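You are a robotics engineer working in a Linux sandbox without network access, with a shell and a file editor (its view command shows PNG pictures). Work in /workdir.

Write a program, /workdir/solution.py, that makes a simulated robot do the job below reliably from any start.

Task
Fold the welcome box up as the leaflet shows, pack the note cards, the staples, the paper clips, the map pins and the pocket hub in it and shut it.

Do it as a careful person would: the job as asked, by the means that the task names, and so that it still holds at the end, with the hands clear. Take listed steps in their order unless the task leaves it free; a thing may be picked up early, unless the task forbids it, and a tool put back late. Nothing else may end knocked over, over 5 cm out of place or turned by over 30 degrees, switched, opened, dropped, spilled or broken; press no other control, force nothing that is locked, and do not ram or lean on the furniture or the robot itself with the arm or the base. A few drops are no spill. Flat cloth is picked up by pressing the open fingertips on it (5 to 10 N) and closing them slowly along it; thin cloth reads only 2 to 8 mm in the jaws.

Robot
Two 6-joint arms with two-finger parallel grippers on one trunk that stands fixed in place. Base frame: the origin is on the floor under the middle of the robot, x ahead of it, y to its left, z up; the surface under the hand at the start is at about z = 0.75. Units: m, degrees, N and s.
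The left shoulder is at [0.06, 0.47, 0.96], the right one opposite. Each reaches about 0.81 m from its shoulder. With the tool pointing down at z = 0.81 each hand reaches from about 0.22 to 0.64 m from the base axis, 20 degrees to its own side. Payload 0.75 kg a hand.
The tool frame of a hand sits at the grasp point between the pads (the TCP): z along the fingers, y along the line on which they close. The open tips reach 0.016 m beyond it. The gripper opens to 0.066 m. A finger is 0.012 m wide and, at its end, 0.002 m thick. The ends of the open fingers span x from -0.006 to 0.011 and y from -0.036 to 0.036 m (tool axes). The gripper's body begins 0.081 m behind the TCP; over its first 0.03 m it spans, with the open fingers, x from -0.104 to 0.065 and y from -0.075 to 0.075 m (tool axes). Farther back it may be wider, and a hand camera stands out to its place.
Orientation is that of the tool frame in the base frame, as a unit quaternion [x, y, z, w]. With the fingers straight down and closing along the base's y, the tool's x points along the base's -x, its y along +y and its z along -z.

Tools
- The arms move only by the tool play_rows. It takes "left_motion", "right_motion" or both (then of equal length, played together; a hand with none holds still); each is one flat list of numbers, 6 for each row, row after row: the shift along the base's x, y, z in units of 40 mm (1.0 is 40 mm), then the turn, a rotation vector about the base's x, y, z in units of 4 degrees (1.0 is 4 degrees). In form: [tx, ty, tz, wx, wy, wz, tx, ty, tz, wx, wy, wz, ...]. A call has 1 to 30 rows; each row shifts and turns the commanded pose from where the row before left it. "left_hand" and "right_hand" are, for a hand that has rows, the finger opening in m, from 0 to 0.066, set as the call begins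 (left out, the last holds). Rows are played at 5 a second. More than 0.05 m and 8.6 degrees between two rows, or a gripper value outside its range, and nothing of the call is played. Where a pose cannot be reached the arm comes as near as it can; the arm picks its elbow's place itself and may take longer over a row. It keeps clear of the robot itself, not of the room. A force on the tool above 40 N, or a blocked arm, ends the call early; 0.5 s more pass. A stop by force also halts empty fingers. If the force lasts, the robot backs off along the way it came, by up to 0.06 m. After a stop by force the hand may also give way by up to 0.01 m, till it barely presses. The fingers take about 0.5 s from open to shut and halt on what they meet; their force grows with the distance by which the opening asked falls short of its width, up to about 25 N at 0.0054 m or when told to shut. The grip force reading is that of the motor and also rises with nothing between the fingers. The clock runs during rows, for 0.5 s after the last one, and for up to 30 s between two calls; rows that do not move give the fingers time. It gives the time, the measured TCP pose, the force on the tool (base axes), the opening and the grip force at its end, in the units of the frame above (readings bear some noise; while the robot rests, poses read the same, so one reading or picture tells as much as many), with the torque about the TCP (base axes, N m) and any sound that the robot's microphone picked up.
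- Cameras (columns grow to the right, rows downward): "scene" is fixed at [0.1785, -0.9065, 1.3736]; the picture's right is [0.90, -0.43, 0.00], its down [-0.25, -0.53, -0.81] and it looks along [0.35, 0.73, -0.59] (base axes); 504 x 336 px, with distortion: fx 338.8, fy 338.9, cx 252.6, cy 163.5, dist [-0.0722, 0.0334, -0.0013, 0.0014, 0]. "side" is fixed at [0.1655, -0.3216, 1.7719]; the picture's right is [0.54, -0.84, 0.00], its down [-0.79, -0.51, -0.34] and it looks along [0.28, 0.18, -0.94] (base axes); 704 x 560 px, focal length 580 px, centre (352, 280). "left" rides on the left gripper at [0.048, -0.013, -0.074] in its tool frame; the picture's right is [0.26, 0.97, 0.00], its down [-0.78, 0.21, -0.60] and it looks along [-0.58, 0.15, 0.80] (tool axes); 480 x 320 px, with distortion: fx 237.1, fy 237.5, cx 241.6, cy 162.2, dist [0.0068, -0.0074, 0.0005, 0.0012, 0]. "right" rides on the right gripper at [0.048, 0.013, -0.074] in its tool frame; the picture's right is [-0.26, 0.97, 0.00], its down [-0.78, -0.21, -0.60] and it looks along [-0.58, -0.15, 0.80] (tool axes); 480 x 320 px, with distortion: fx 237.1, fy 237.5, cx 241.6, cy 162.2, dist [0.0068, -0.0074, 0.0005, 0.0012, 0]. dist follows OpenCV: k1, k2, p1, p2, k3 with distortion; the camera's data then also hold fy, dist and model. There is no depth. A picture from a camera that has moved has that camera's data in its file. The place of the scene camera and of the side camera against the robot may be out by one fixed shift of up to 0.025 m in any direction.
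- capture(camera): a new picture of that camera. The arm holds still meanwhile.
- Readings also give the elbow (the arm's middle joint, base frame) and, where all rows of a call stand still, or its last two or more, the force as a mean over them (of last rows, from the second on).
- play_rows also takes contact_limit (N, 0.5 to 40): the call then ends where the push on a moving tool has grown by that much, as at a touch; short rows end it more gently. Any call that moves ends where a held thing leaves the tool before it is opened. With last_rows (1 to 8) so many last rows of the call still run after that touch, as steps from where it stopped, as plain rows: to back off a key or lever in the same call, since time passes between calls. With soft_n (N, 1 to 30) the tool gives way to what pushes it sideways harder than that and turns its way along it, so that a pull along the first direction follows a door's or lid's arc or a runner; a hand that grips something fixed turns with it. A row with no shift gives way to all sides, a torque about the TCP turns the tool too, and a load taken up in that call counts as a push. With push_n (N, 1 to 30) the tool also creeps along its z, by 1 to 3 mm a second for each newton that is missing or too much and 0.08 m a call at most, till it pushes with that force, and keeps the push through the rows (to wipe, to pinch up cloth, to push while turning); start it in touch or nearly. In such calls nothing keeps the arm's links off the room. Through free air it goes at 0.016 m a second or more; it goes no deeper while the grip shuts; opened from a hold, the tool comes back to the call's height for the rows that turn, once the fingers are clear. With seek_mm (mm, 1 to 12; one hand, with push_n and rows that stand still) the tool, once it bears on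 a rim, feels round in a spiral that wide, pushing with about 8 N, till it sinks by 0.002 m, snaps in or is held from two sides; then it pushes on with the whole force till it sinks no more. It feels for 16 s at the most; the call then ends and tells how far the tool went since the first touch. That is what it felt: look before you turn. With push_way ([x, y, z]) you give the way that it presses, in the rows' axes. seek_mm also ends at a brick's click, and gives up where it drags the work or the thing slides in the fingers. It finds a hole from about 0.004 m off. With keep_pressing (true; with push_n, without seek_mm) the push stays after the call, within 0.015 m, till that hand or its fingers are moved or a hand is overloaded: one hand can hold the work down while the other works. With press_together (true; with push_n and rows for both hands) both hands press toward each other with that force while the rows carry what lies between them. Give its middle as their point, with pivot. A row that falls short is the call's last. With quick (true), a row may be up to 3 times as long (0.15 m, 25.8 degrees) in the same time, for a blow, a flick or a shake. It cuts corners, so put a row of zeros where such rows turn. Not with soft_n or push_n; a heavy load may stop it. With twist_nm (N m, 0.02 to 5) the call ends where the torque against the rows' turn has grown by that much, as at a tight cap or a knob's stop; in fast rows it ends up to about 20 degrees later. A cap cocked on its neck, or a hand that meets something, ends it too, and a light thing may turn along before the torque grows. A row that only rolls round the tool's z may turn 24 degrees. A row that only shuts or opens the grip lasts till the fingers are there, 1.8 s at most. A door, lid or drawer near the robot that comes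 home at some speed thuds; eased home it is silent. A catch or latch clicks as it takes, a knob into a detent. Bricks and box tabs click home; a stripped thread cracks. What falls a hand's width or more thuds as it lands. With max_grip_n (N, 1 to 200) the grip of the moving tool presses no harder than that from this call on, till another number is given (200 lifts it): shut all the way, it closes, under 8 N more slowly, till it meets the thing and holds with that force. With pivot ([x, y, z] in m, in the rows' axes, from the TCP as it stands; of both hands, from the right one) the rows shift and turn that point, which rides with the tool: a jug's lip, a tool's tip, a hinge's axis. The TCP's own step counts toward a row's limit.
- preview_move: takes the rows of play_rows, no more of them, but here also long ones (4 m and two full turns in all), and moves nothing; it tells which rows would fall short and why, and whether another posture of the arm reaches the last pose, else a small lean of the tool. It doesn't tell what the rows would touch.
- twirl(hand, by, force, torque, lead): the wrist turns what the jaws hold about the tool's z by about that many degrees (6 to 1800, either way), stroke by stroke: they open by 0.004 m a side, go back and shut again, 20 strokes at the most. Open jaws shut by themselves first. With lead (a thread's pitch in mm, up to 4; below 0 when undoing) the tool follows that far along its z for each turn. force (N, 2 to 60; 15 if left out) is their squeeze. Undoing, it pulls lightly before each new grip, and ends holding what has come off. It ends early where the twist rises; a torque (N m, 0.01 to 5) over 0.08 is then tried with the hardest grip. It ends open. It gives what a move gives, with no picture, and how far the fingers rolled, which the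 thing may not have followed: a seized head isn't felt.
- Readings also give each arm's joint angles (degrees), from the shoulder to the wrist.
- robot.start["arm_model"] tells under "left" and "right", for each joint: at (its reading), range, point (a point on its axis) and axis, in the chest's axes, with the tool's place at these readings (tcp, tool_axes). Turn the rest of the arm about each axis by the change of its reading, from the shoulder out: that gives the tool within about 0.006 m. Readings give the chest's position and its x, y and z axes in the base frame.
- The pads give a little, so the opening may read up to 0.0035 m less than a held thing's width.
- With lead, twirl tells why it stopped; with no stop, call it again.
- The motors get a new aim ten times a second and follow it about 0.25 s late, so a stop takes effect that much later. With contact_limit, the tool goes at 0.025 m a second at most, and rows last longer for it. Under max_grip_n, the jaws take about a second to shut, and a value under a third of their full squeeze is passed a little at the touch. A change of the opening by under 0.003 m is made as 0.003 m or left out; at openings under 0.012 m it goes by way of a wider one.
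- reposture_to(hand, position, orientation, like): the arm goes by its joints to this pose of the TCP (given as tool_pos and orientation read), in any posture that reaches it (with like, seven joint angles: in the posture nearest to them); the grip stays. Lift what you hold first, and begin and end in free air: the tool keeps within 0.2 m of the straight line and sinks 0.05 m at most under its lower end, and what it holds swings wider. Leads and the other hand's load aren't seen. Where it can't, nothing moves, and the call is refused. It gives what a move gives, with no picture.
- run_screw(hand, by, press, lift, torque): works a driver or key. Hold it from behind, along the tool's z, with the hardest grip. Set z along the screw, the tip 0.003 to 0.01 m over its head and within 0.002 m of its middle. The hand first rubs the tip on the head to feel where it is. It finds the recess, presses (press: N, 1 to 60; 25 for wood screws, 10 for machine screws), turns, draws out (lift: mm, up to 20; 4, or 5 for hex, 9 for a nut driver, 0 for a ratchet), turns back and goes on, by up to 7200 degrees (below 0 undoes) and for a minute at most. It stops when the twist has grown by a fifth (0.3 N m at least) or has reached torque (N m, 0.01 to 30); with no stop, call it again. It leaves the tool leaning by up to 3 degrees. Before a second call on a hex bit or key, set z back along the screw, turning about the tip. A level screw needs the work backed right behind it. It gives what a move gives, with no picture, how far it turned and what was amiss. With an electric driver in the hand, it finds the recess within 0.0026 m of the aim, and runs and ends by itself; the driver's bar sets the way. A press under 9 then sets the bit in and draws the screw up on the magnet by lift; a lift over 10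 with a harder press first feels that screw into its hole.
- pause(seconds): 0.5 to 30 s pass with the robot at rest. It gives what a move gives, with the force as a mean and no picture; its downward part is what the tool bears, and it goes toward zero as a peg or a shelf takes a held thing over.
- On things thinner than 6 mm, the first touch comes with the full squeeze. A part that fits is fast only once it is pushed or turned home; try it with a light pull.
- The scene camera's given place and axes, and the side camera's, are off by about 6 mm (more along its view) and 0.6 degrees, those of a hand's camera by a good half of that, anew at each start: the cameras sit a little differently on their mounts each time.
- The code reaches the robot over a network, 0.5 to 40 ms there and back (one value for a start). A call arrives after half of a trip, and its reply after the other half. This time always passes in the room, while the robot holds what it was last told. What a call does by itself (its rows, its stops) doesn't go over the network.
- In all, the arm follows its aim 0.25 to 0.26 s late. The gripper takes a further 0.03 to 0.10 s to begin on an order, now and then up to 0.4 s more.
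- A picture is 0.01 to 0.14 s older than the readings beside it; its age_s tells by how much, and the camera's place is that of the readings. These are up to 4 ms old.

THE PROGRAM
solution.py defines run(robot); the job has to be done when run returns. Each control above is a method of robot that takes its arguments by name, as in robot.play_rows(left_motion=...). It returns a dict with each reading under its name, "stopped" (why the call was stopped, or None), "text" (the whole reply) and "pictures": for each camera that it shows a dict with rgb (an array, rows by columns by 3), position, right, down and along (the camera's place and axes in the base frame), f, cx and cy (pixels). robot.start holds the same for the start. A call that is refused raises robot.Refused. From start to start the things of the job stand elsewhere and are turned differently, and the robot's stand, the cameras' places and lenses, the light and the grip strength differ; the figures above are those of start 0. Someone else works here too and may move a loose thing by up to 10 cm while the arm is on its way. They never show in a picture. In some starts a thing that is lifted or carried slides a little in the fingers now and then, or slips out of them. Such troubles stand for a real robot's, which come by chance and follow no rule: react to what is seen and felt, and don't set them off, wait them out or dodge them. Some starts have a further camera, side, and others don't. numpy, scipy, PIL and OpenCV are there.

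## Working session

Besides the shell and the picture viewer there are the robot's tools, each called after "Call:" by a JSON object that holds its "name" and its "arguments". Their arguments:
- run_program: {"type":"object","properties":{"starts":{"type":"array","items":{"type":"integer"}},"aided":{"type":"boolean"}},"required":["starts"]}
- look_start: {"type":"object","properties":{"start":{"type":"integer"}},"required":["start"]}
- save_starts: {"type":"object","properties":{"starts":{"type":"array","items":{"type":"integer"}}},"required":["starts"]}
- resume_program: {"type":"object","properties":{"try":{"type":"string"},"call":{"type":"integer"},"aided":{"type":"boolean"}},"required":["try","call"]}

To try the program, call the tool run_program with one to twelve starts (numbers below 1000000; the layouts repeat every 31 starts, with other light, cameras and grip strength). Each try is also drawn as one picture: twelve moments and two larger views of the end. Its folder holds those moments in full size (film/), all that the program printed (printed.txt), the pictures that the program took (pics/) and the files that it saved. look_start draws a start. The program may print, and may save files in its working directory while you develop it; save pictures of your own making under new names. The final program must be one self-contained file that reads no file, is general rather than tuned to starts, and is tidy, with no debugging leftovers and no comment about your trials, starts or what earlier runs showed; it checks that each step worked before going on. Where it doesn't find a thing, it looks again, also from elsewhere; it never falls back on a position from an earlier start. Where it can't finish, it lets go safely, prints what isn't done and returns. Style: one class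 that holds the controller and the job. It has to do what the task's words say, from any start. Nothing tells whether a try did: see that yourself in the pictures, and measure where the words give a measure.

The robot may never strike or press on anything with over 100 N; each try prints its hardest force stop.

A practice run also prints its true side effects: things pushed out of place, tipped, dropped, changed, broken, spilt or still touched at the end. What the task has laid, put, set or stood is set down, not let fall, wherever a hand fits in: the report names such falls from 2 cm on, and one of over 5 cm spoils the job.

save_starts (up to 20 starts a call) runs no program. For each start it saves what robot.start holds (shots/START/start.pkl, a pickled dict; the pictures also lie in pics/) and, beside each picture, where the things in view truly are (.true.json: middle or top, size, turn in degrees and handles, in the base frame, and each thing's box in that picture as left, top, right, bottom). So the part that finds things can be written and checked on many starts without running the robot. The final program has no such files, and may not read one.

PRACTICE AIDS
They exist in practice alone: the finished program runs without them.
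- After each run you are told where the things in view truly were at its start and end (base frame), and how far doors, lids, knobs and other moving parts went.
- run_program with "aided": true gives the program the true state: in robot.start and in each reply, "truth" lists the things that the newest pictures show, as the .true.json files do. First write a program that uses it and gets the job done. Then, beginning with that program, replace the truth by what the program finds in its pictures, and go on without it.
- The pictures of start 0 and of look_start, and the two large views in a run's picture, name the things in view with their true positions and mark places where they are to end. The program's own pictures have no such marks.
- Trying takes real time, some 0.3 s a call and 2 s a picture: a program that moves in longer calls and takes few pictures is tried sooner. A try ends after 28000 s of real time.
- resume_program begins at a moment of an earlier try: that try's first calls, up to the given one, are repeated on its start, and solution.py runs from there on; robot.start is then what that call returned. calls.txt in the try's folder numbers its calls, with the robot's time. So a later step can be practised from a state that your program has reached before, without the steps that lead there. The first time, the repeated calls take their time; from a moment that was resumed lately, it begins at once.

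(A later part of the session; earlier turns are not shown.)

```bash
cd /workdir && ls && wc -l p/*.py
```

```text
__pycache__
ed.py
lib.py
m1.py
m2.py
m3.py
mk
mock.py
o
p
pics
runs
shots
show.py
solution.py
src
start0
t1.py
t10.py
t11.py
t12.py
t13.py
t14.py
t15.py
t16.py
t17.py
t18.py
t19.py
t2.py
t20.py
t21.py
t22.py
t23.py
t3.py
t4.py
t5.py
t6.py
t7.py
t8.py
t9.py
v
  311 p/1geom.py
  231 p/1see.py
  271 p/2arm.py
  175 p/3see.py
  230 p/4job.py
   79 p/5front.py
   70 p/6lid.py
  109 p/7pack.py
   92 p/dev.py
   19 p/x.py
 1587 total
```

```bash
cd /workdir && cat p/1geom.py
```

```text
"""Folds a roll-end mailer box, packs five goods into it and shuts it."""
import re
from contextlib import suppress
from functools import lru_cache
from itertools import product
from types import SimpleNamespace as Rec

import cv2
import numpy as np
from scipy.ndimage import gaussian_filter1d
from scipy.optimize import least_squares
from scipy.spatial import cKDTree
from scipy.spatial.transform import Rotation

rad, deg, norm = np.radians, np.degrees, np.linalg.norm
TABLE = 0.75
TRAY = np.array([0.085, 0.15, 0.008])                     # half width, half length, height
OTHER = {"left": "right", "right": "left"}

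# The arms: shoulders, joint signs, limits and axes, link masses (link, kg, centre).
SHOULDER = {"left": np.array([0.06, 0.47, 0.96]), "right": np.array([0.06, -0.47, 0.96])}
JOINT_SIGN = {"left": np.array([-1.0, 1, 1, -1, 1, -1]), "right": np.ones(6)}
JOINT_LOW = rad([-175, -104, 2, -175, -105, -175])
JOINT_HIGH = rad([175, 70, 178, 175, 126, 175])
JOINT_AXIS = (2, 1, 1, 2, 1, 2)
MASSES = ((1, 0.79, (0.02, 0, 0.22)), (2, 0.32, (0, 0, 0.105)), (3, 0.41, (0, 0, 0.05)),
          (4, 0.12, (0, 0, 0.047)), (5, 0.6, (-0.012, 0, -0.11)))
GIVE = np.array([1.0, 0.27, 0.27, 2.0, 1.1, 5])           # degrees per N m of a push
SAG = np.array([0, 0.17, 0.22, 1.0, 0.6, 5])              # degrees per N m of these masses
STICK = np.array([0.25, 0.1, 0.22, 0.1, 0.13, 0.25])      # degrees lost to friction
STICK_LOAD = np.array([0, 0.095, 0.07, 0, 0, 0])          # more of them per N m
TIP, WIDE = 0.016, 0.066                                  # fingertip beyond the TCP; full opening
GOOD, POOR = -6, -45                                      # scores of a way that needs no bettering, and of a useless one
SHIFT_COST = (40, 40, 6)                                  # off the score for sliding the box, per m and per radian

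# The blank, lying flat: origin under the middle of its floor, y toward the lid.
BOARD = 0.0028
FLOOR_HOLDS = [(x, y, BOARD) for x, y in ((0, 0.02), (0, 0.05), (0.035, 0.02), (-0.035, 0.02), (0, 0.072), (0, -0.01), (0, -0.025))]

# The goods: length, width and height, colour, and their places on the box's floor.
GOODS = {"map pins": Rec(size=(0.048, 0.036, 0.02), colour=(0.4, 0.3, -0.8), berth=(0.054, 0.039)),
         "staples": Rec(size=(0.064, 0.036, 0.017), colour=(-0.7, 0, 0.7), berth=(0.054, -0.025)),
         "paper clips": Rec(size=(0.054, 0.038, 0.02), colour=(0.8, -0.4, -0.4), berth=(-0.055, -0.028)),
         "note cards": Rec(size=(0.088, 0.054, 0.018), colour=(-0.7, 0.7, 0), berth=(0, 0.008)),
         "pocket hub": Rec(size=(0.056, 0.034, 0.017), colour=None, berth=(-0.054, 0.035))}

# Rolling the front wall shut: the outer fingertip out from and above its crease, tilt, opening, push inward and down.
LOCKING = [(0.1, 0.034, 50, 0.042, 0, 0), (0.05, 0.033, 50, 0.042, 2, 0), (0.03, 0.024, 50, 0.058, 4, 0),
           (0.015, 0.024, 50, 0.058, 5, 2), (0.004, 0.024, 50, 0.058, 5, 3), (0.003, 0.025, 38, 0.054, 4, 5),
           (0.003, 0.026, 25, 0.051, 3, 8), (0.003, 0.024, 17, 0.047, 2, 9), (0.003, 0.021, 10, 0.042, 2, 8),
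           (0.003, 0.016, 3, 0.035, 2, 5), (0.002, 0.011, -4, 0.026, 2, 3), (0.002, 0.008, -4, 0.026, 2, 7),
           (0.002, 0.008, -4, 0.009, 0, 10)]
# Bringing the lid over: the angles of the back wall and the lid, the fingertips' way along the lid, the tool's tilt.
SWEEP = [(60, 4, 0.095, 65), (80, 6, 0.06, 60), (90, 10, 0.045, 55), (90, 25, 0.042, 52), (90, 40, 0.042, 47),
         (90, 52, 0.05, 42), (90, 62, 0.07, 38), (90, 68, 0.085, 36), (90, 74, 0.09, 35), (90, 81, 0.09, 33)]


def both_sides(half):
    return half + [(-x, y) for x, y in half[::-1]]


def blank_panels():
    """Each panel's parent, a point of its crease, its way out from there, and its outline."""
    panels = {
        "floor": (None, (0, 0), (1, 0), both_sides([(0.1015, -0.0816), (0.1015, 0.0816)])),
        "front wall": ("floor", (0, -0.0816), (0, -1), both_sides([(0.1023, -0.1295), (0.1023, -0.0816)])),
        "wall top": ("front wall", (0, -0.1295), (0, -1), both_sides([(0.099, -0.1364), (0.099, -0.1295)])),
        "inner wall": ("wall top", (0, -0.1364), (0, -1), both_sides(
            [(0.039, -0.1835), (0.041, -0.1868), (0.072, -0.1868), (0.074, -0.1835), (0.0954, -0.1835), (0.099, -0.1364)])),
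        "back wall": ("floor", (0, 0.0816), (0, 1), both_sides([(0.101, 0.0816), (0.101, 0.1291)])),
        "lid": ("back wall", (0, 0.1291), (0, 1), both_sides([(0.0968, 0.1291), (0.0968, 0.2823)])),
        "lid flap": ("lid", (0, 0.2823), (0, 1), both_sides([(0.0922, 0.2823), (0.08, 0.321)])),
    }
    paired = {
        "side": ("floor", (0.1015, 0), (1, 0),
                 [(0.1015, -0.0782), (0.149, -0.0782), (0.149, 0.0782), (0.1015, 0.0782)]),
        "front ear": ("side", (0.126, -0.0782), (0, -1),
                      [(0.1045, -0.1395), (0.1374, -0.1395), (0.1475, -0.1187), (0.1475, -0.0782),
                       (0.1045, -0.0782)]),
        "back ear": ("side", (0.126, 0.0782), (0, 1),
                     [(0.1045, 0.0782), (0.1475, 0.0782), (0.1475, 0.113), (0.137, 0.132), (0.1045, 0.132)]),
        "lid wing": ("lid", (0.0968, 0.219), (1, 0),
                     [(0.0968, 0.135), (0.1087, 0.139), (0.121, 0.1494), (0.131, 0.1643), (0.137, 0.1785),
                      (0.137, 0.259), (0.0968, 0.2745)]),
    }
    for side, s in (("right ", 1), ("left ", -1)):
        for name, (parent, at, out, outline) in paired.items():
            panels[side + name] = (side + parent if parent == "side" else parent, (s * at[0], at[1]),
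                                   (s * out[0], out[1]), [(s * x, y) for x, y in outline[::s]])
    return {name: Rec(parent=parent, outline=np.array(outline),
                      extent=((*np.min(outline, 0), 0), (*np.max(outline, 0), BOARD)),
                      crease=pose([*at, BOARD / 2], rot_z(np.arctan2(out[1], out[0]))))
            for name, (parent, at, out, outline) in panels.items()}


def rot_x(a):
    c, s = np.cos(a), np.sin(a)
    return np.array([[1, 0, 0], [0, c, -s], [0, s, c]])


def rot_y(a):
    c, s = np.cos(a), np.sin(a)
    return np.array([[c, 0, s], [0, 1, 0], [-s, 0, c]])


def rot_z(a):
    c, s = np.cos(a), np.sin(a)
    return np.array([[c, -s, 0], [s, c, 0], [0, 0, 1]])


def rot_vector(R):
    return cv2.Rodrigues(np.array(R, float))[0].ravel()


def rot_matrix(v):
    return cv2.Rodrigues(np.array(v, float))[0]


def pose(p=(0, 0, 0), R=np.eye(3)):
    T = np.eye(4)
    T[:3, :3], T[:3, 3] = R, p
    return T


def inverse(T):
    return pose(-T[:3, :3].T @ T[:3, 3], T[:3, :3].T)


def apply(T, points):
    return np.asarray(points, float) @ T[:3, :3].T + T[:3, 3]


def unit(v):
    return np.asarray(v, float) / norm(v)


def wrap(a):
    return (a + np.pi) % (2 * np.pi) - np.pi


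def heading(T):
    return np.arctan2(T[1, 0], T[0, 0])


def axes(z, y):
    """The orientation with this z axis and its y axis nearest to the given one."""
    z = unit(z)
    y = unit(np.asarray(y, float) - z * np.dot(y, z))
    return np.c_[np.cross(y, z), y, z]


def blend(A, B, s):
    turn = rot_matrix(rot_vector(B[:3, :3] @ A[:3, :3].T) * s)
    return pose(A[:3, 3] + (B[:3, 3] - A[:3, 3]) * s, turn @ A[:3, :3])


def in_rows(start, path, speed, spin):
    """The poses, five a second, that follow a path at these speeds (m/s, degrees/s)."""
    rows = []
    for goal in path:
        seconds = max(norm(goal[:3, 3] - start[:3, 3]) / speed,
                      deg(norm(rot_vector(goal[:3, :3] @ start[:3, :3].T))) / spin)
        n = max(1, int(np.ceil(5 * seconds)))
        rows += [blend(start, goal, (i + 1) / n) for i in range(n)]
        start = goal
    return rows


def as_rows(poses):
    return [float(v) for A, B in zip(poses, poses[1:])
            for v in (*(B[:3, 3] - A[:3, 3]) / 0.04, *deg(rot_vector(B[:3, :3] @ A[:3, :3].T)) / 4)]


def tip_at(frame, point, R, tool_point=(0, 0, TIP)):
    """The tool pose that puts a point of the tool on a point of the frame, turned by R in that frame."""
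    return frame @ pose(np.asarray(point, float) - R @ np.asarray(tool_point, float), R)


def leaning(hand, point, tilt, roll=0, swing=0):
    """The fingertips on a point, the tool tilted back toward its shoulder or, by swing, past it."""
    out = point - SHOULDER[hand]
    return tip_at(pose(), point, rot_z(np.arctan2(out[1], out[0]) + rad(swing)) @ rot_y(-rad(tilt)) @ DOWN @ rot_z(rad(roll)))


def nearer_hand(T):
    return "left" if T[1, 3] > 0 else "right"


def link_frames(hand, q):
    frames = [pose(SHOULDER[hand], rot_z(q[0]))]
    for p, R in (((0, 0, 0), rot_y(q[1])), ((0.05955, 0, 0.3), rot_y(q[2])), ((0, 0, 0.2), rot_z(q[3])),
                 ((0, 0, 0.1), rot_y(q[4])), ((0, 0, 0.1998), rot_z(q[5]))):
        frames.append(frames[-1] @ pose(p, R))
    return frames


def forward(hand, q):
    return link_frames(hand, q)[-1]


def joints_for(hand, T, near=None):
    """The joint angles of a tool pose, or None where it is too far."""
    wrist = T[:3, 3] - 0.1998 * T[:3, 2] - SHOULDER[hand]
    upper, fore, crook = np.hypot(0.05955, 0.3), 0.3, np.arctan2(0.05955, 0.3)
    c = (wrist @ wrist - upper ** 2 - fore ** 2) / (2 * upper * fore)
    if abs(c) > 0.985:
        return None
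    bend = np.arccos(c)
    q1 = np.arctan2(wrist[1], wrist[0])
    q2 = np.arctan2(norm(wrist[:2]), wrist[2]) - np.arctan2(fore * np.sin(bend), upper + fore * c) - crook
    M = (rot_z(q1) @ rot_y(q2 + bend + crook)).T @ T[:3, :3]
    q = np.array([q1, q2, bend + crook, np.arctan2(M[1, 2], M[0, 2]), np.arccos(np.clip(M[2, 2], -1, 1)),
                  np.arctan2(M[2, 1], -M[2, 0])])
    if near is None:
        return q if abs(q[3]) < rad(110) else wrap(q + [0, 0, 0, np.pi, -2 * q[4], np.pi])
    both = (q, q + [0, 0, 0, np.pi, -2 * q[4], np.pi])
    return min((near + wrap(x - near) for x in both), key=lambda x: np.abs(x - near).sum())


def joint_room(q):
    return -99 if q is None else deg(min((q - JOINT_LOW).min(), (JOINT_HIGH - q).min()))


def ease(q):
    """Scores a posture: zero where it is well clear of the joints' limits, the straight wrist and the straight elbow."""
    if q is None:
        return -np.inf
    return min(0, joint_room(q) - 15) + 0.5 * min(0, deg(q[4]) - 20) + 0.3 * min(0, deg(q[2]) - 55) - 0.5 * abs(q[5])


def tightness(room):
    """Scores a clearance: zero where it is ample."""
    return 2000 * min(0, room - 0.005) if room > -0.004 else -np.inf


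def joint_path(hand, poses, q=None):
    """Joint angles along poses, with more rows where the wrist swings; None where the arm can't follow."""
    path = []
    for T in poses:
        goals = [T]
        while goals:
            new = joints_for(hand, goals[-1], q)
            if joint_room(new) < 4 or new[4] < rad(7) or len(goals) > 4:
                return None
            if q is not None and np.abs(new - q).max() > rad(10):
                goals.append(blend(forward(hand, q), goals[-1], 0.5))
            else:
                q = new
                path.append(q)
                goals.pop()
    return path


def joint_torques(frames, link, point, force):
    """What a force at a point of a link asks of each joint."""
    return np.array([np.cross(point - T[:3, 3], force) @ T[:3, k] if j <= link else 0.0
                     for j, (T, k) in enumerate(zip(frames, JOINT_AXIS))])


def weight_torques(frames):
    return sum(joint_torques(frames, link, apply(frames[link], centre), (0, 0, -9.81 * mass))
               for link, mass, centre in MASSES)


def panel_frames(place, angles):
    """For each panel, what takes its points from the flat blank to the room."""
    frames = {}
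    for name, panel in PANELS.items():
        frames[name] = place if panel.parent is None else (
            frames[panel.parent] @ panel.crease @ pose(R=rot_y(-rad(angles[name]))) @ inverse(panel.crease))
    return frames


@lru_cache(None)
def hand_points(opening):
    """Points on the fingers, and points on the rest of the hand, in the tool frame."""
    fingers = [(0.0025 + sx * (0.0055 + 0.33 * min(d, 0.068)), sy * (opening / 2 + y), TIP - d)
               for d in (0, 0.012, 0.024, 0.036, 0.05, 0.07, 0.09) for sx in (-1, 0, 1) for sy in (-1, 1)
               for y in (0.1 * d, min(0.0017 + 0.45 * d, 0.017 + 0.14 * d))]
    body = [(x, y, z) for x in (-0.024, 0.028) for y in np.linspace(-0.072, 0.072, 7) for z in (-0.075, -0.11)]
    body += [(x, y, z) for y in (-0.025, 0.025) for x, z in (
        (0.065, -0.078), (0.06, -0.105), (-0.07, -0.1), (-0.095, -0.09), (-0.115, -0.085), (-0.125, -0.12),
        (-0.095, -0.15), (-0.06, -0.17), (0.035, -0.14), (0.035, -0.17), (0.03, -0.21), (-0.03, -0.21))]
    return np.array(fingers), np.array(body)


def arm_points(hand, q, opening):
    """Points on the fingers, and points on the rest of the hand and the forearm, in the room."""
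    frames = link_frames(hand, q)
    fingers, body = (apply(frames[5], points) for points in hand_points(round(opening, 3)))
    forearm = [(x, y, z) for z in (0, 0.06, 0.12, 0.18, 0.24, 0.29) for x, y in ((0.03, 0), (-0.02, 0.04), (-0.02, -0.04))]
    return fingers, np.vstack([body, apply(frames[2], forearm)])


def outside(points, low, high):
    """How far points lie outside a box with these corners; below zero inside it."""
    over = np.maximum(np.asarray(low) - points, points - np.asarray(high))
    return norm(np.maximum(over, 0), axis=-1) + np.minimum(over.max(-1), 0)


def jaw_gap(length, pin, angle, tilt):
    """The opening that holds a panel at an angle, one fingertip resting this far inside its crease."""
    a, t = rad(angle), rad(tilt)
    if angle - tilt > 84:                                 # the other one's tip is on the panel's face
        return (BOARD / 2 * (1 + np.cos(a)) + pin * np.sin(a)) / np.sin(a - t)
    return (pin * np.cos(t) + length * np.cos(a - t) + BOARD / 2 * (np.sin(a - t) - np.sin(t))
            - 0.1 * (length * np.sin(a - t) - pin * np.sin(t)))


class Trouble(Exception):
    """A step can't be done or didn't work."""
```

```bash
cd /workdir && cat p/1see.py
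```

```text
def blank_edges():
    """Short pieces of the blank's outline, creases and slots; fold names the panel that a crease turns."""
    pieces, names = [], list(PANELS)
    lines = [("floor", (x, -0.0765), (x + 0.034, -0.0765), True) for x in (-0.073, 0.039)]
    lines += [(name, a, b, False) for name, panel in PANELS.items() for a, b in zip(panel.outline, np.roll(panel.outline, -1, 0))]
    for name, a, b, slot in lines:
        run = np.subtract(b, a)
        n, out = round(norm(run) / 0.014), unit((run[1], -run[0]))
        for middle in (a + run * (i + 0.5) / n for i in range(n)):
            beside = [other for other, panel in PANELS.items() if name in (panel.parent, other) or other == PANELS[name].parent
                      if cv2.pointPolygonTest(np.float32(panel.outline), tuple(middle + 0.001 * out), False) > 0]
            fold = -1 if slot or not beside else max(names.index(name), names.index(beside[0]))
            pieces.append((names.index(name), fold, slot, (*middle, BOARD / 2), (*run / n, 0), (*out, 0)))
    return Rec(**{key: np.array(column) for key, column in zip(("panel", "fold", "slot", "middle", "run", "out"), zip(*pieces))})


def view_of(picture):
    """A picture without distortion, with its camera and the logarithm of its brightness where that isn't black."""
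    K = np.array([[picture["f"], 0, picture["cx"]], [0, picture.get("fy", picture["f"]), picture["cy"]], [0, 0, 1]])
    rgb = cv2.undistort(picture["rgb"], K, np.array(picture.get("dist", np.zeros(5)), float)).astype(np.float32)
    grey = rgb @ np.float32([0.2, 0.35, 0.45])
    black = cv2.morphologyEx(np.uint8(cv2.blur(grey, (3, 3)) < 0.27 * np.percentile(grey, 85)), cv2.MORPH_OPEN, np.ones((7, 7)))
    shade = np.where(cv2.dilate(black, np.ones((5, 5))), np.nan, np.log(grey + 8))
    R = Rotation.from_matrix(np.c_[picture["right"], picture["down"], picture["along"]]).as_matrix()
    return Rec(rgb=rgb, shade=shade, hidden=np.zeros_like(grey), K=K, pose=pose(picture["position"], R))


def project(view, points, camera=None):
    rays = apply(inverse(view.pose if camera is None else camera), points) @ view.K.T
    return rays[..., :2] / np.maximum(rays[..., 2:], 1e-3)


def sample(image, pixels):
    values = cv2.remap(image, np.float32(pixels).reshape(len(pixels), -1, 2), None, cv2.INTER_LINEAR, borderValue=[np.nan] * 3)
    return values.reshape(pixels.shape[:-1] + image.shape[2:])


def grid(low, high, cell, z=TABLE):
    """Points of a level plane, with x by rows and y by columns."""
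    return np.stack(np.meshgrid(*(np.arange(a, b, cell) for a, b in zip(low, high)), [z], indexing="ij"), -1)[:, :, 0]


def on_panels(place, angles, panels, points):
    frames = np.array(list(panel_frames(place, angles).values()))[panels]
    return np.einsum("nij,nj->ni", frames[:, :3, :3], points) + frames[:, :3, 3]


def edges_in_sight(eye, place, angles):
    """The pieces of edge that show from a point: as a dark line, as the end of the white, or as a change of shade."""
    frames = panel_frames(place, angles)
    eyes = np.array([apply(inverse(frame), eye) for frame in frames.values()])
    ray = eyes[EDGES.panel] - EDGES.middle
    outward, folds = (ray * EDGES.out).sum(1), np.array([*angles.values(), 90])[EDGES.fold]
    cut = (EDGES.fold < 0) & ~EDGES.slot & (outward > 0.35 * abs(ray[:, 2]))
    point = EDGES.middle + np.outer(~cut * np.sign(ray[:, 2]), (0, 0, BOARD / 2))
    room = on_panels(place, angles, EDGES.panel, point)
    groove = (abs(folds) <= 35) & (EDGES.fold == EDGES.panel) & (ray[:, 2] > 0) & (point[:, 1] > -0.08)
    shows = (groove | (abs(folds) > 35)) & np.isfinite(room[:, 0])
    for panel, frame, there in zip(PANELS.values(), frames.values(), eyes):
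        local = apply(inverse(frame), room)
        share = (BOARD / 2 - local[:, 2]) / (there[2] - local[:, 2] + 1e-9)
        through = local + share[:, None] * (there - local)
        shows &= ~((abs(share - 0.5) < 0.5) & (outside(through, *panel.extent) < 0) & (abs(local[:, 2] - BOARD / 2) > 1e-5))
    kind = np.select((cut | EDGES.slot, groove, (EDGES.fold < 0) & (apply(inverse(place), room)[:, 2] < 0.008)), (LINE, GROOVE, RIM), STEP)
    return Rec(panel=EDGES.panel[shows], point=point[shows], run=EDGES.run[shows], out=EDGES.out[shows], kind=kind[shows],
               free=EDGES.fold[shows] < 0)


def edge_maps(shade):
    """How strongly each kind of edge shows in a picture, for sixteen directions across it."""
    known = np.float32(np.isfinite(shade))
    smooth = cv2.GaussianBlur(np.nan_to_num(shade), (0, 0), 1.1) / (cv2.GaussianBlur(known, (0, 0), 1.1) + 1e-6)
    known, maps = cv2.erode(known, np.ones((3, 3))), []
    for a in np.arange(16) * np.pi / 8:
        def across(image):
            return np.tensordot(np.float32([np.cos(a), np.sin(a)]), np.gradient(image), 1)

        u, v = np.tensordot(rot_z(-a)[:2, :2], np.mgrid[-4:5, -4:5], 1)
        kernel = np.exp(-2 * u ** 2) * (abs(v) < 4.1)
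        slope = cv2.filter2D(across(smooth), -1, kernel / kernel.sum())
        maps.append([cv2.dilate(np.clip(strength * known, 0, 1), np.ones((2, 2))) for strength in (30 * across(slope), -35 * slope, 20 * abs(slope))])
    maps = np.float32(maps)
    return np.float32([[m - cv2.blur(m, (21, 21)) * known for m in kinds] for kinds in maps])


def search_box(view, places, angles, reach, cell):
    """Tries places of the box with all level shifts within reach; gives the best one and its score."""
    eye, low = view.pose[:3, 3], places[0][:2, 3] - reach - 0.37
    maps = edge_maps(sample(view.shade, project(view, grid(low, places[0][:2, 3] + reach + 0.37, cell))))
    shifts, best = [np.arange(-r, r, cell) for r in np.broadcast_to(reach, 2)], (-1, None)
    for place in places:
        seen = edges_in_sight(eye, place, angles)
        middle, end, out = (on_panels(place, angles, seen.panel, seen.point + d) for d in (0, seen.run, 0.001 * seen.out))
        scale = (eye[2] - TABLE) / np.maximum(eye[2] - middle[:, 2], 0.02)
        middle, end, out = (eye[:2] + (p - eye)[:, :2] * (eye[2] - TABLE) / np.maximum(eye[2] - p[:, 2:], 0.02) for p in (middle, end, out))
        normal = (end - middle) @ [[0, 1], [-1, 0]]
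        normal *= np.sign((normal * (out - middle)).sum(1))[:, None]
        way = np.round(np.arctan2(normal[:, 1], normal[:, 0]) * 8 / np.pi).astype(int) % 16
        rows, columns = (np.clip((middle[:, k, None] + np.outer(scale, shifts[k]) - low[k]) / cell + 1, 0, maps.shape[2 + k] - 1).astype(int) for k in (0, 1))
        rows = ((way * 3 + seen.kind % 3)[:, None] * maps.shape[2] + rows) * maps.shape[3]
        score = np.tensordot(np.float32(WEIGHT[seen.kind]), maps.take(rows[:, :, None] + columns[:, None]), 1)
        i, j = np.unravel_index(score.argmax(), score.shape)
        if score[i, j] > best[0]:
            best = score[i, j], pose((shifts[0][i], shifts[1][j], 0)) @ place
    return best[::-1]


def find_edges(view, camera, place, angles, reach):
    """Looks up to reach pixels across each piece of edge; gives where it is found and how clearly."""
    seen = edges_in_sight(camera[:3, 3], place, angles)
    middle, end, out = (project(view, on_panels(place, angles, seen.panel, seen.point + d), camera) for d in (0, 0.1 * seen.run, 0.001 * seen.out))
    normal = (end - middle) @ [[0, 1], [-1, 0]]
    normal *= (np.where((normal * (out - middle)).sum(1) < 0, -1, 1) / (norm(normal, axis=1) + 1e-9))[:, None]
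    steps = np.arange(-reach - 5, reach + 5.1, 0.5)
    profile = sample(view.shade, middle[:, None, None] + steps[:, None, None] * normal[:, None, None]
                     + np.linspace(-4.5, 4.5, 9)[:, None] * (end - middle)[:, None, None]).mean(2)
    slope = np.gradient(gaussian_filter1d(profile, 1.5, truncate=2.5), axis=1)
    narrow, wide = (np.gradient(gaussian_filter1d(slope, width, truncate=2), axis=1) for width in (1.5, 3.5))
    strength = np.choose(seen.kind[:, None], (110 * narrow, -70 * slope, 70 * abs(slope), 550 * wide))
    a, b, c = strength[:, 9:-11], strength[:, 10:-10], strength[:, 11:-9]
    rating = np.where((b > a) & (b >= c), np.minimum(b, 2) * np.exp(-(steps[10:-10] / reach) ** 2), 0)
    k, n = rating.argmax(1), np.arange(len(rating))
    shift = steps[10 + k] + np.nan_to_num(0.25 * (a - c) / np.minimum(a - 2 * b + c, -1e-6))[n, k].clip(-0.5, 0.5)
    seen.normal, seen.pixel, seen.open = normal, middle + shift[:, None] * normal, np.isfinite(b[:, b.shape[1] // 2])
    apart = middle[:, None] - middle
    alone = seen.open / np.exp(-(apart ** 2).sum(2) / 30 - (apart * normal).sum(2) ** 2 / 9).sum(1)
    seen.worth = alone * WEIGHT[seen.kind]
    seen.weight = seen.worth * np.where(rating[n, k] > 0, np.clip(1.3 * b[n, k] - 0.3, 0, 1), 0)
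    found = np.nan_to_num(b[n, k] * np.exp(-(shift / reach) ** 2)) * (rating[n, k] > 0)
    seen.clarity = (alone * seen.free) @ (np.minimum(found, 1) - 0.4 + (seen.kind == LINE) * np.clip(found / 2 - 1, 0, 1))
    return seen


def finger_corners(views):
    """The pixels of the open fingertips' inner corners: the fingers are what is dark in all of a hand's pictures."""
    light, view = np.max([view.rgb.mean(2) / np.percentile(view.rgb, 85) for view in views], 0), views[0]
    corners = []
    for corner in CORNERS:
        near, beyond = project(view, [corner, corner * (1.2, 0.96, 1)], view.seat)
        pixels = grid(near - 30, near + 30, 0.25)[..., :2]
        pixels = pixels[sample(light, pixels) < 0.62]
        corners.append(pixels[np.argsort(pixels @ (beyond - near))[-12:]].mean(0) if len(pixels) else near)
    return np.array(corners)


def doubts_of(camera_shift, camera_turn, box_shift, box_turn, angles=0):
    """How far each value of a fit may be off, from metres and degrees."""
    return 1e-6 + np.r_[[camera_shift] * 3, [rad(camera_turn)] * 3, box_shift, box_shift, rad(box_turn), np.broadcast_to(angles, len(PANELS))]


def fit_box(view, place, angles, doubts):
    """Fits the camera (6 values), the box's place (3) and its angles to the edges in a picture, each within its doubt."""
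    def state(x):
        x = x * doubts
        return (view.pose @ pose(x[:3], rot_matrix(x[3:6])), place @ pose((*x[6:8], 0), rot_z(x[8])),
                {name: a + d for (name, a), d in zip(angles.items(), x[9:])})

    def misses(x):
        camera, *box = state(x)
        return ((project(view, on_panels(*box, seen.panel, seen.point), camera) - seen.pixel) * seen.normal).sum(1)

    x, ones = np.zeros(len(doubts)), np.eye(len(doubts))
    for reach in (7, 5, 4, 3, 2.5, 2.5):
        seen = find_edges(view, *state(x), reach)
        miss = misses(x)
        slopes, step = np.array([(misses(x + 0.01 * d) - miss) * 100 for d in ones]).T, 0 * x
        for width in (0.6, 0.35, 0.25, 0.25):
            weight = 2 * seen.weight ** 2 / (1 + ((miss + slopes @ step) / (width * reach)) ** 2) ** 2
            known = slopes.T * weight @ slopes
            step = -np.linalg.solve(known + ones, slopes.T @ (weight * miss) + x)
        x = x + step
    camera, place, angles = state(x)
    hits = seen.weight * (abs(miss + slopes @ step) < 1)
    return Rec(camera=camera, place=place, angles=angles, known=known / np.outer(doubts, doubts), seen=seen, miss=miss + slopes @ step,
               doubts=doubts * np.sqrt(np.diag(np.linalg.inv(known + ones))), hits=hits.sum(),
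               share=hits.sum() / (seen.worth.sum() + 1e-6))


def looks_like(view, colour):
    """The logarithm of a picture's colours, and how well each pixel has this hue, or is dark and has none."""
    logs = np.log(view.rgb / np.percentile(view.rgb, 90, axis=(0, 1)) + 0.08) + view.hidden[..., None]
    hue = cv2.blur(np.nan_to_num(logs - logs.mean(2, keepdims=True)), (3, 3))
    if colour is None:
        logs[cv2.dilate(cv2.blur(norm(hue, axis=2), (3, 3)), np.ones((7, 7))) > 0.27] = np.nan
        return np.float32(logs), np.float32(logs.mean(2) < -0.35)
    return np.float32(logs), np.float32(np.clip(25 * (hue @ unit(colour) - 0.8 * norm(hue, axis=2)) - 0.6, 0, 1))


def find_good(view, good, near, reach):
    """Looks for a block's edges and colour within reach of a pose, in its plane; gives a score up to 1 and the block's pose."""
    logs, match = looks_like(view, good.colour)

    def best_shift(frame, reach, cell):
        def flat(image, z):
            onto = view.K @ (inverse(view.pose) @ frame)[:3] @ [[0, cell, -n * cell], [cell, 0, -n * cell], [0, 0, z], [0, 0, 1]]
            return cv2.warpPerspective(image, onto, (2 * n + 1,) * 2, flags=cv2.INTER_LINEAR | cv2.WARP_INVERSE_MAP, borderValue=[np.nan] * 3)

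        def edges(image, axis):
            order, piece = 1 - 2 * axis, round(0.008 / cell) * 2 + 1
            slope = norm(cv2.blur(np.nan_to_num(np.gradient(image, axis=axis)), (piece, 1)[::order]), axis=2)
            return cv2.blur(slope / (slope + 0.1), (2 * halves[1 - axis] - piece, 1)[::order])

        n, halves, score = int((reach + good.size[0] / 2) / cell), [round(size / 2 / cell) for size in good.size[:2]], 0
        top, foot, eye = flat(logs, good.size[2]), flat(logs, 0), apply(inverse(frame), view.pose[:3, 3])
        for axis, half in enumerate(halves):
            upper, lower = edges(top, axis), edges(foot, axis)
            for side in (1, -1):
                shows = np.expand_dims(np.clip((side * (eye[axis] - np.arange(-n, n + 1) * cell) - half * cell) / 0.04, 0, 0.5), 1 - axis)
                score = score + np.roll(upper + shows * (lower - upper), -side * half, axis) / 4
        if good.colour is None:                           # it hardly shows on the tray but for a light line of print
            line = cv2.blur(np.nan_to_num(top.mean(2)), (round(0.004 / cell) + 1, round(0.006 / cell) * 2 + 1))
            line = np.maximum(0, line - np.max([np.roll(line, round(aside / cell), 1) for aside in (-0.011, -0.006, 0.006, 0.011)], 0))
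            score = 0.9 * score + 0.4 * np.min([np.roll(line / (line + 0.1), round(along / cell), 0) for along in (-0.01, 0, 0.01)], 0)
        score *= np.minimum(1, 1.6 * cv2.blur(np.nan_to_num(flat(match, good.size[2])), (2 * halves[1] - 3, 2 * halves[0] - 3)))
        return Rec(score=score.max(), pose=frame @ pose((*(np.array(np.unravel_index(score.argmax(), score.shape)) - n) * cell, 0)))

    for turns, cell in ((range(-90, 90, 4), 0.002), (range(-4, 5), 0.001)):
        found = max((best_shift(near @ pose(R=rot_z(turn)), reach, cell) for turn in rad(turns)), key=lambda found: found.score)
        near, reach = found.pose, 0.008
    return found


LINE, RIM, STEP, GROOVE = range(4)
WEIGHT = np.array([1, 1, 0.45, 0.6])
PANELS = blank_panels()
EDGES = blank_edges()
DOWN = axes((0, 0, -1), (0, 1, 0))
SIGHT = pose((0.048, 0, -0.074), rot_y(rad(-18)))         # the middle of what a hand's camera sees past the fingers
CORNERS = np.array([(0.0078, y, TIP) for y in (-0.0333, 0.0333)])
```

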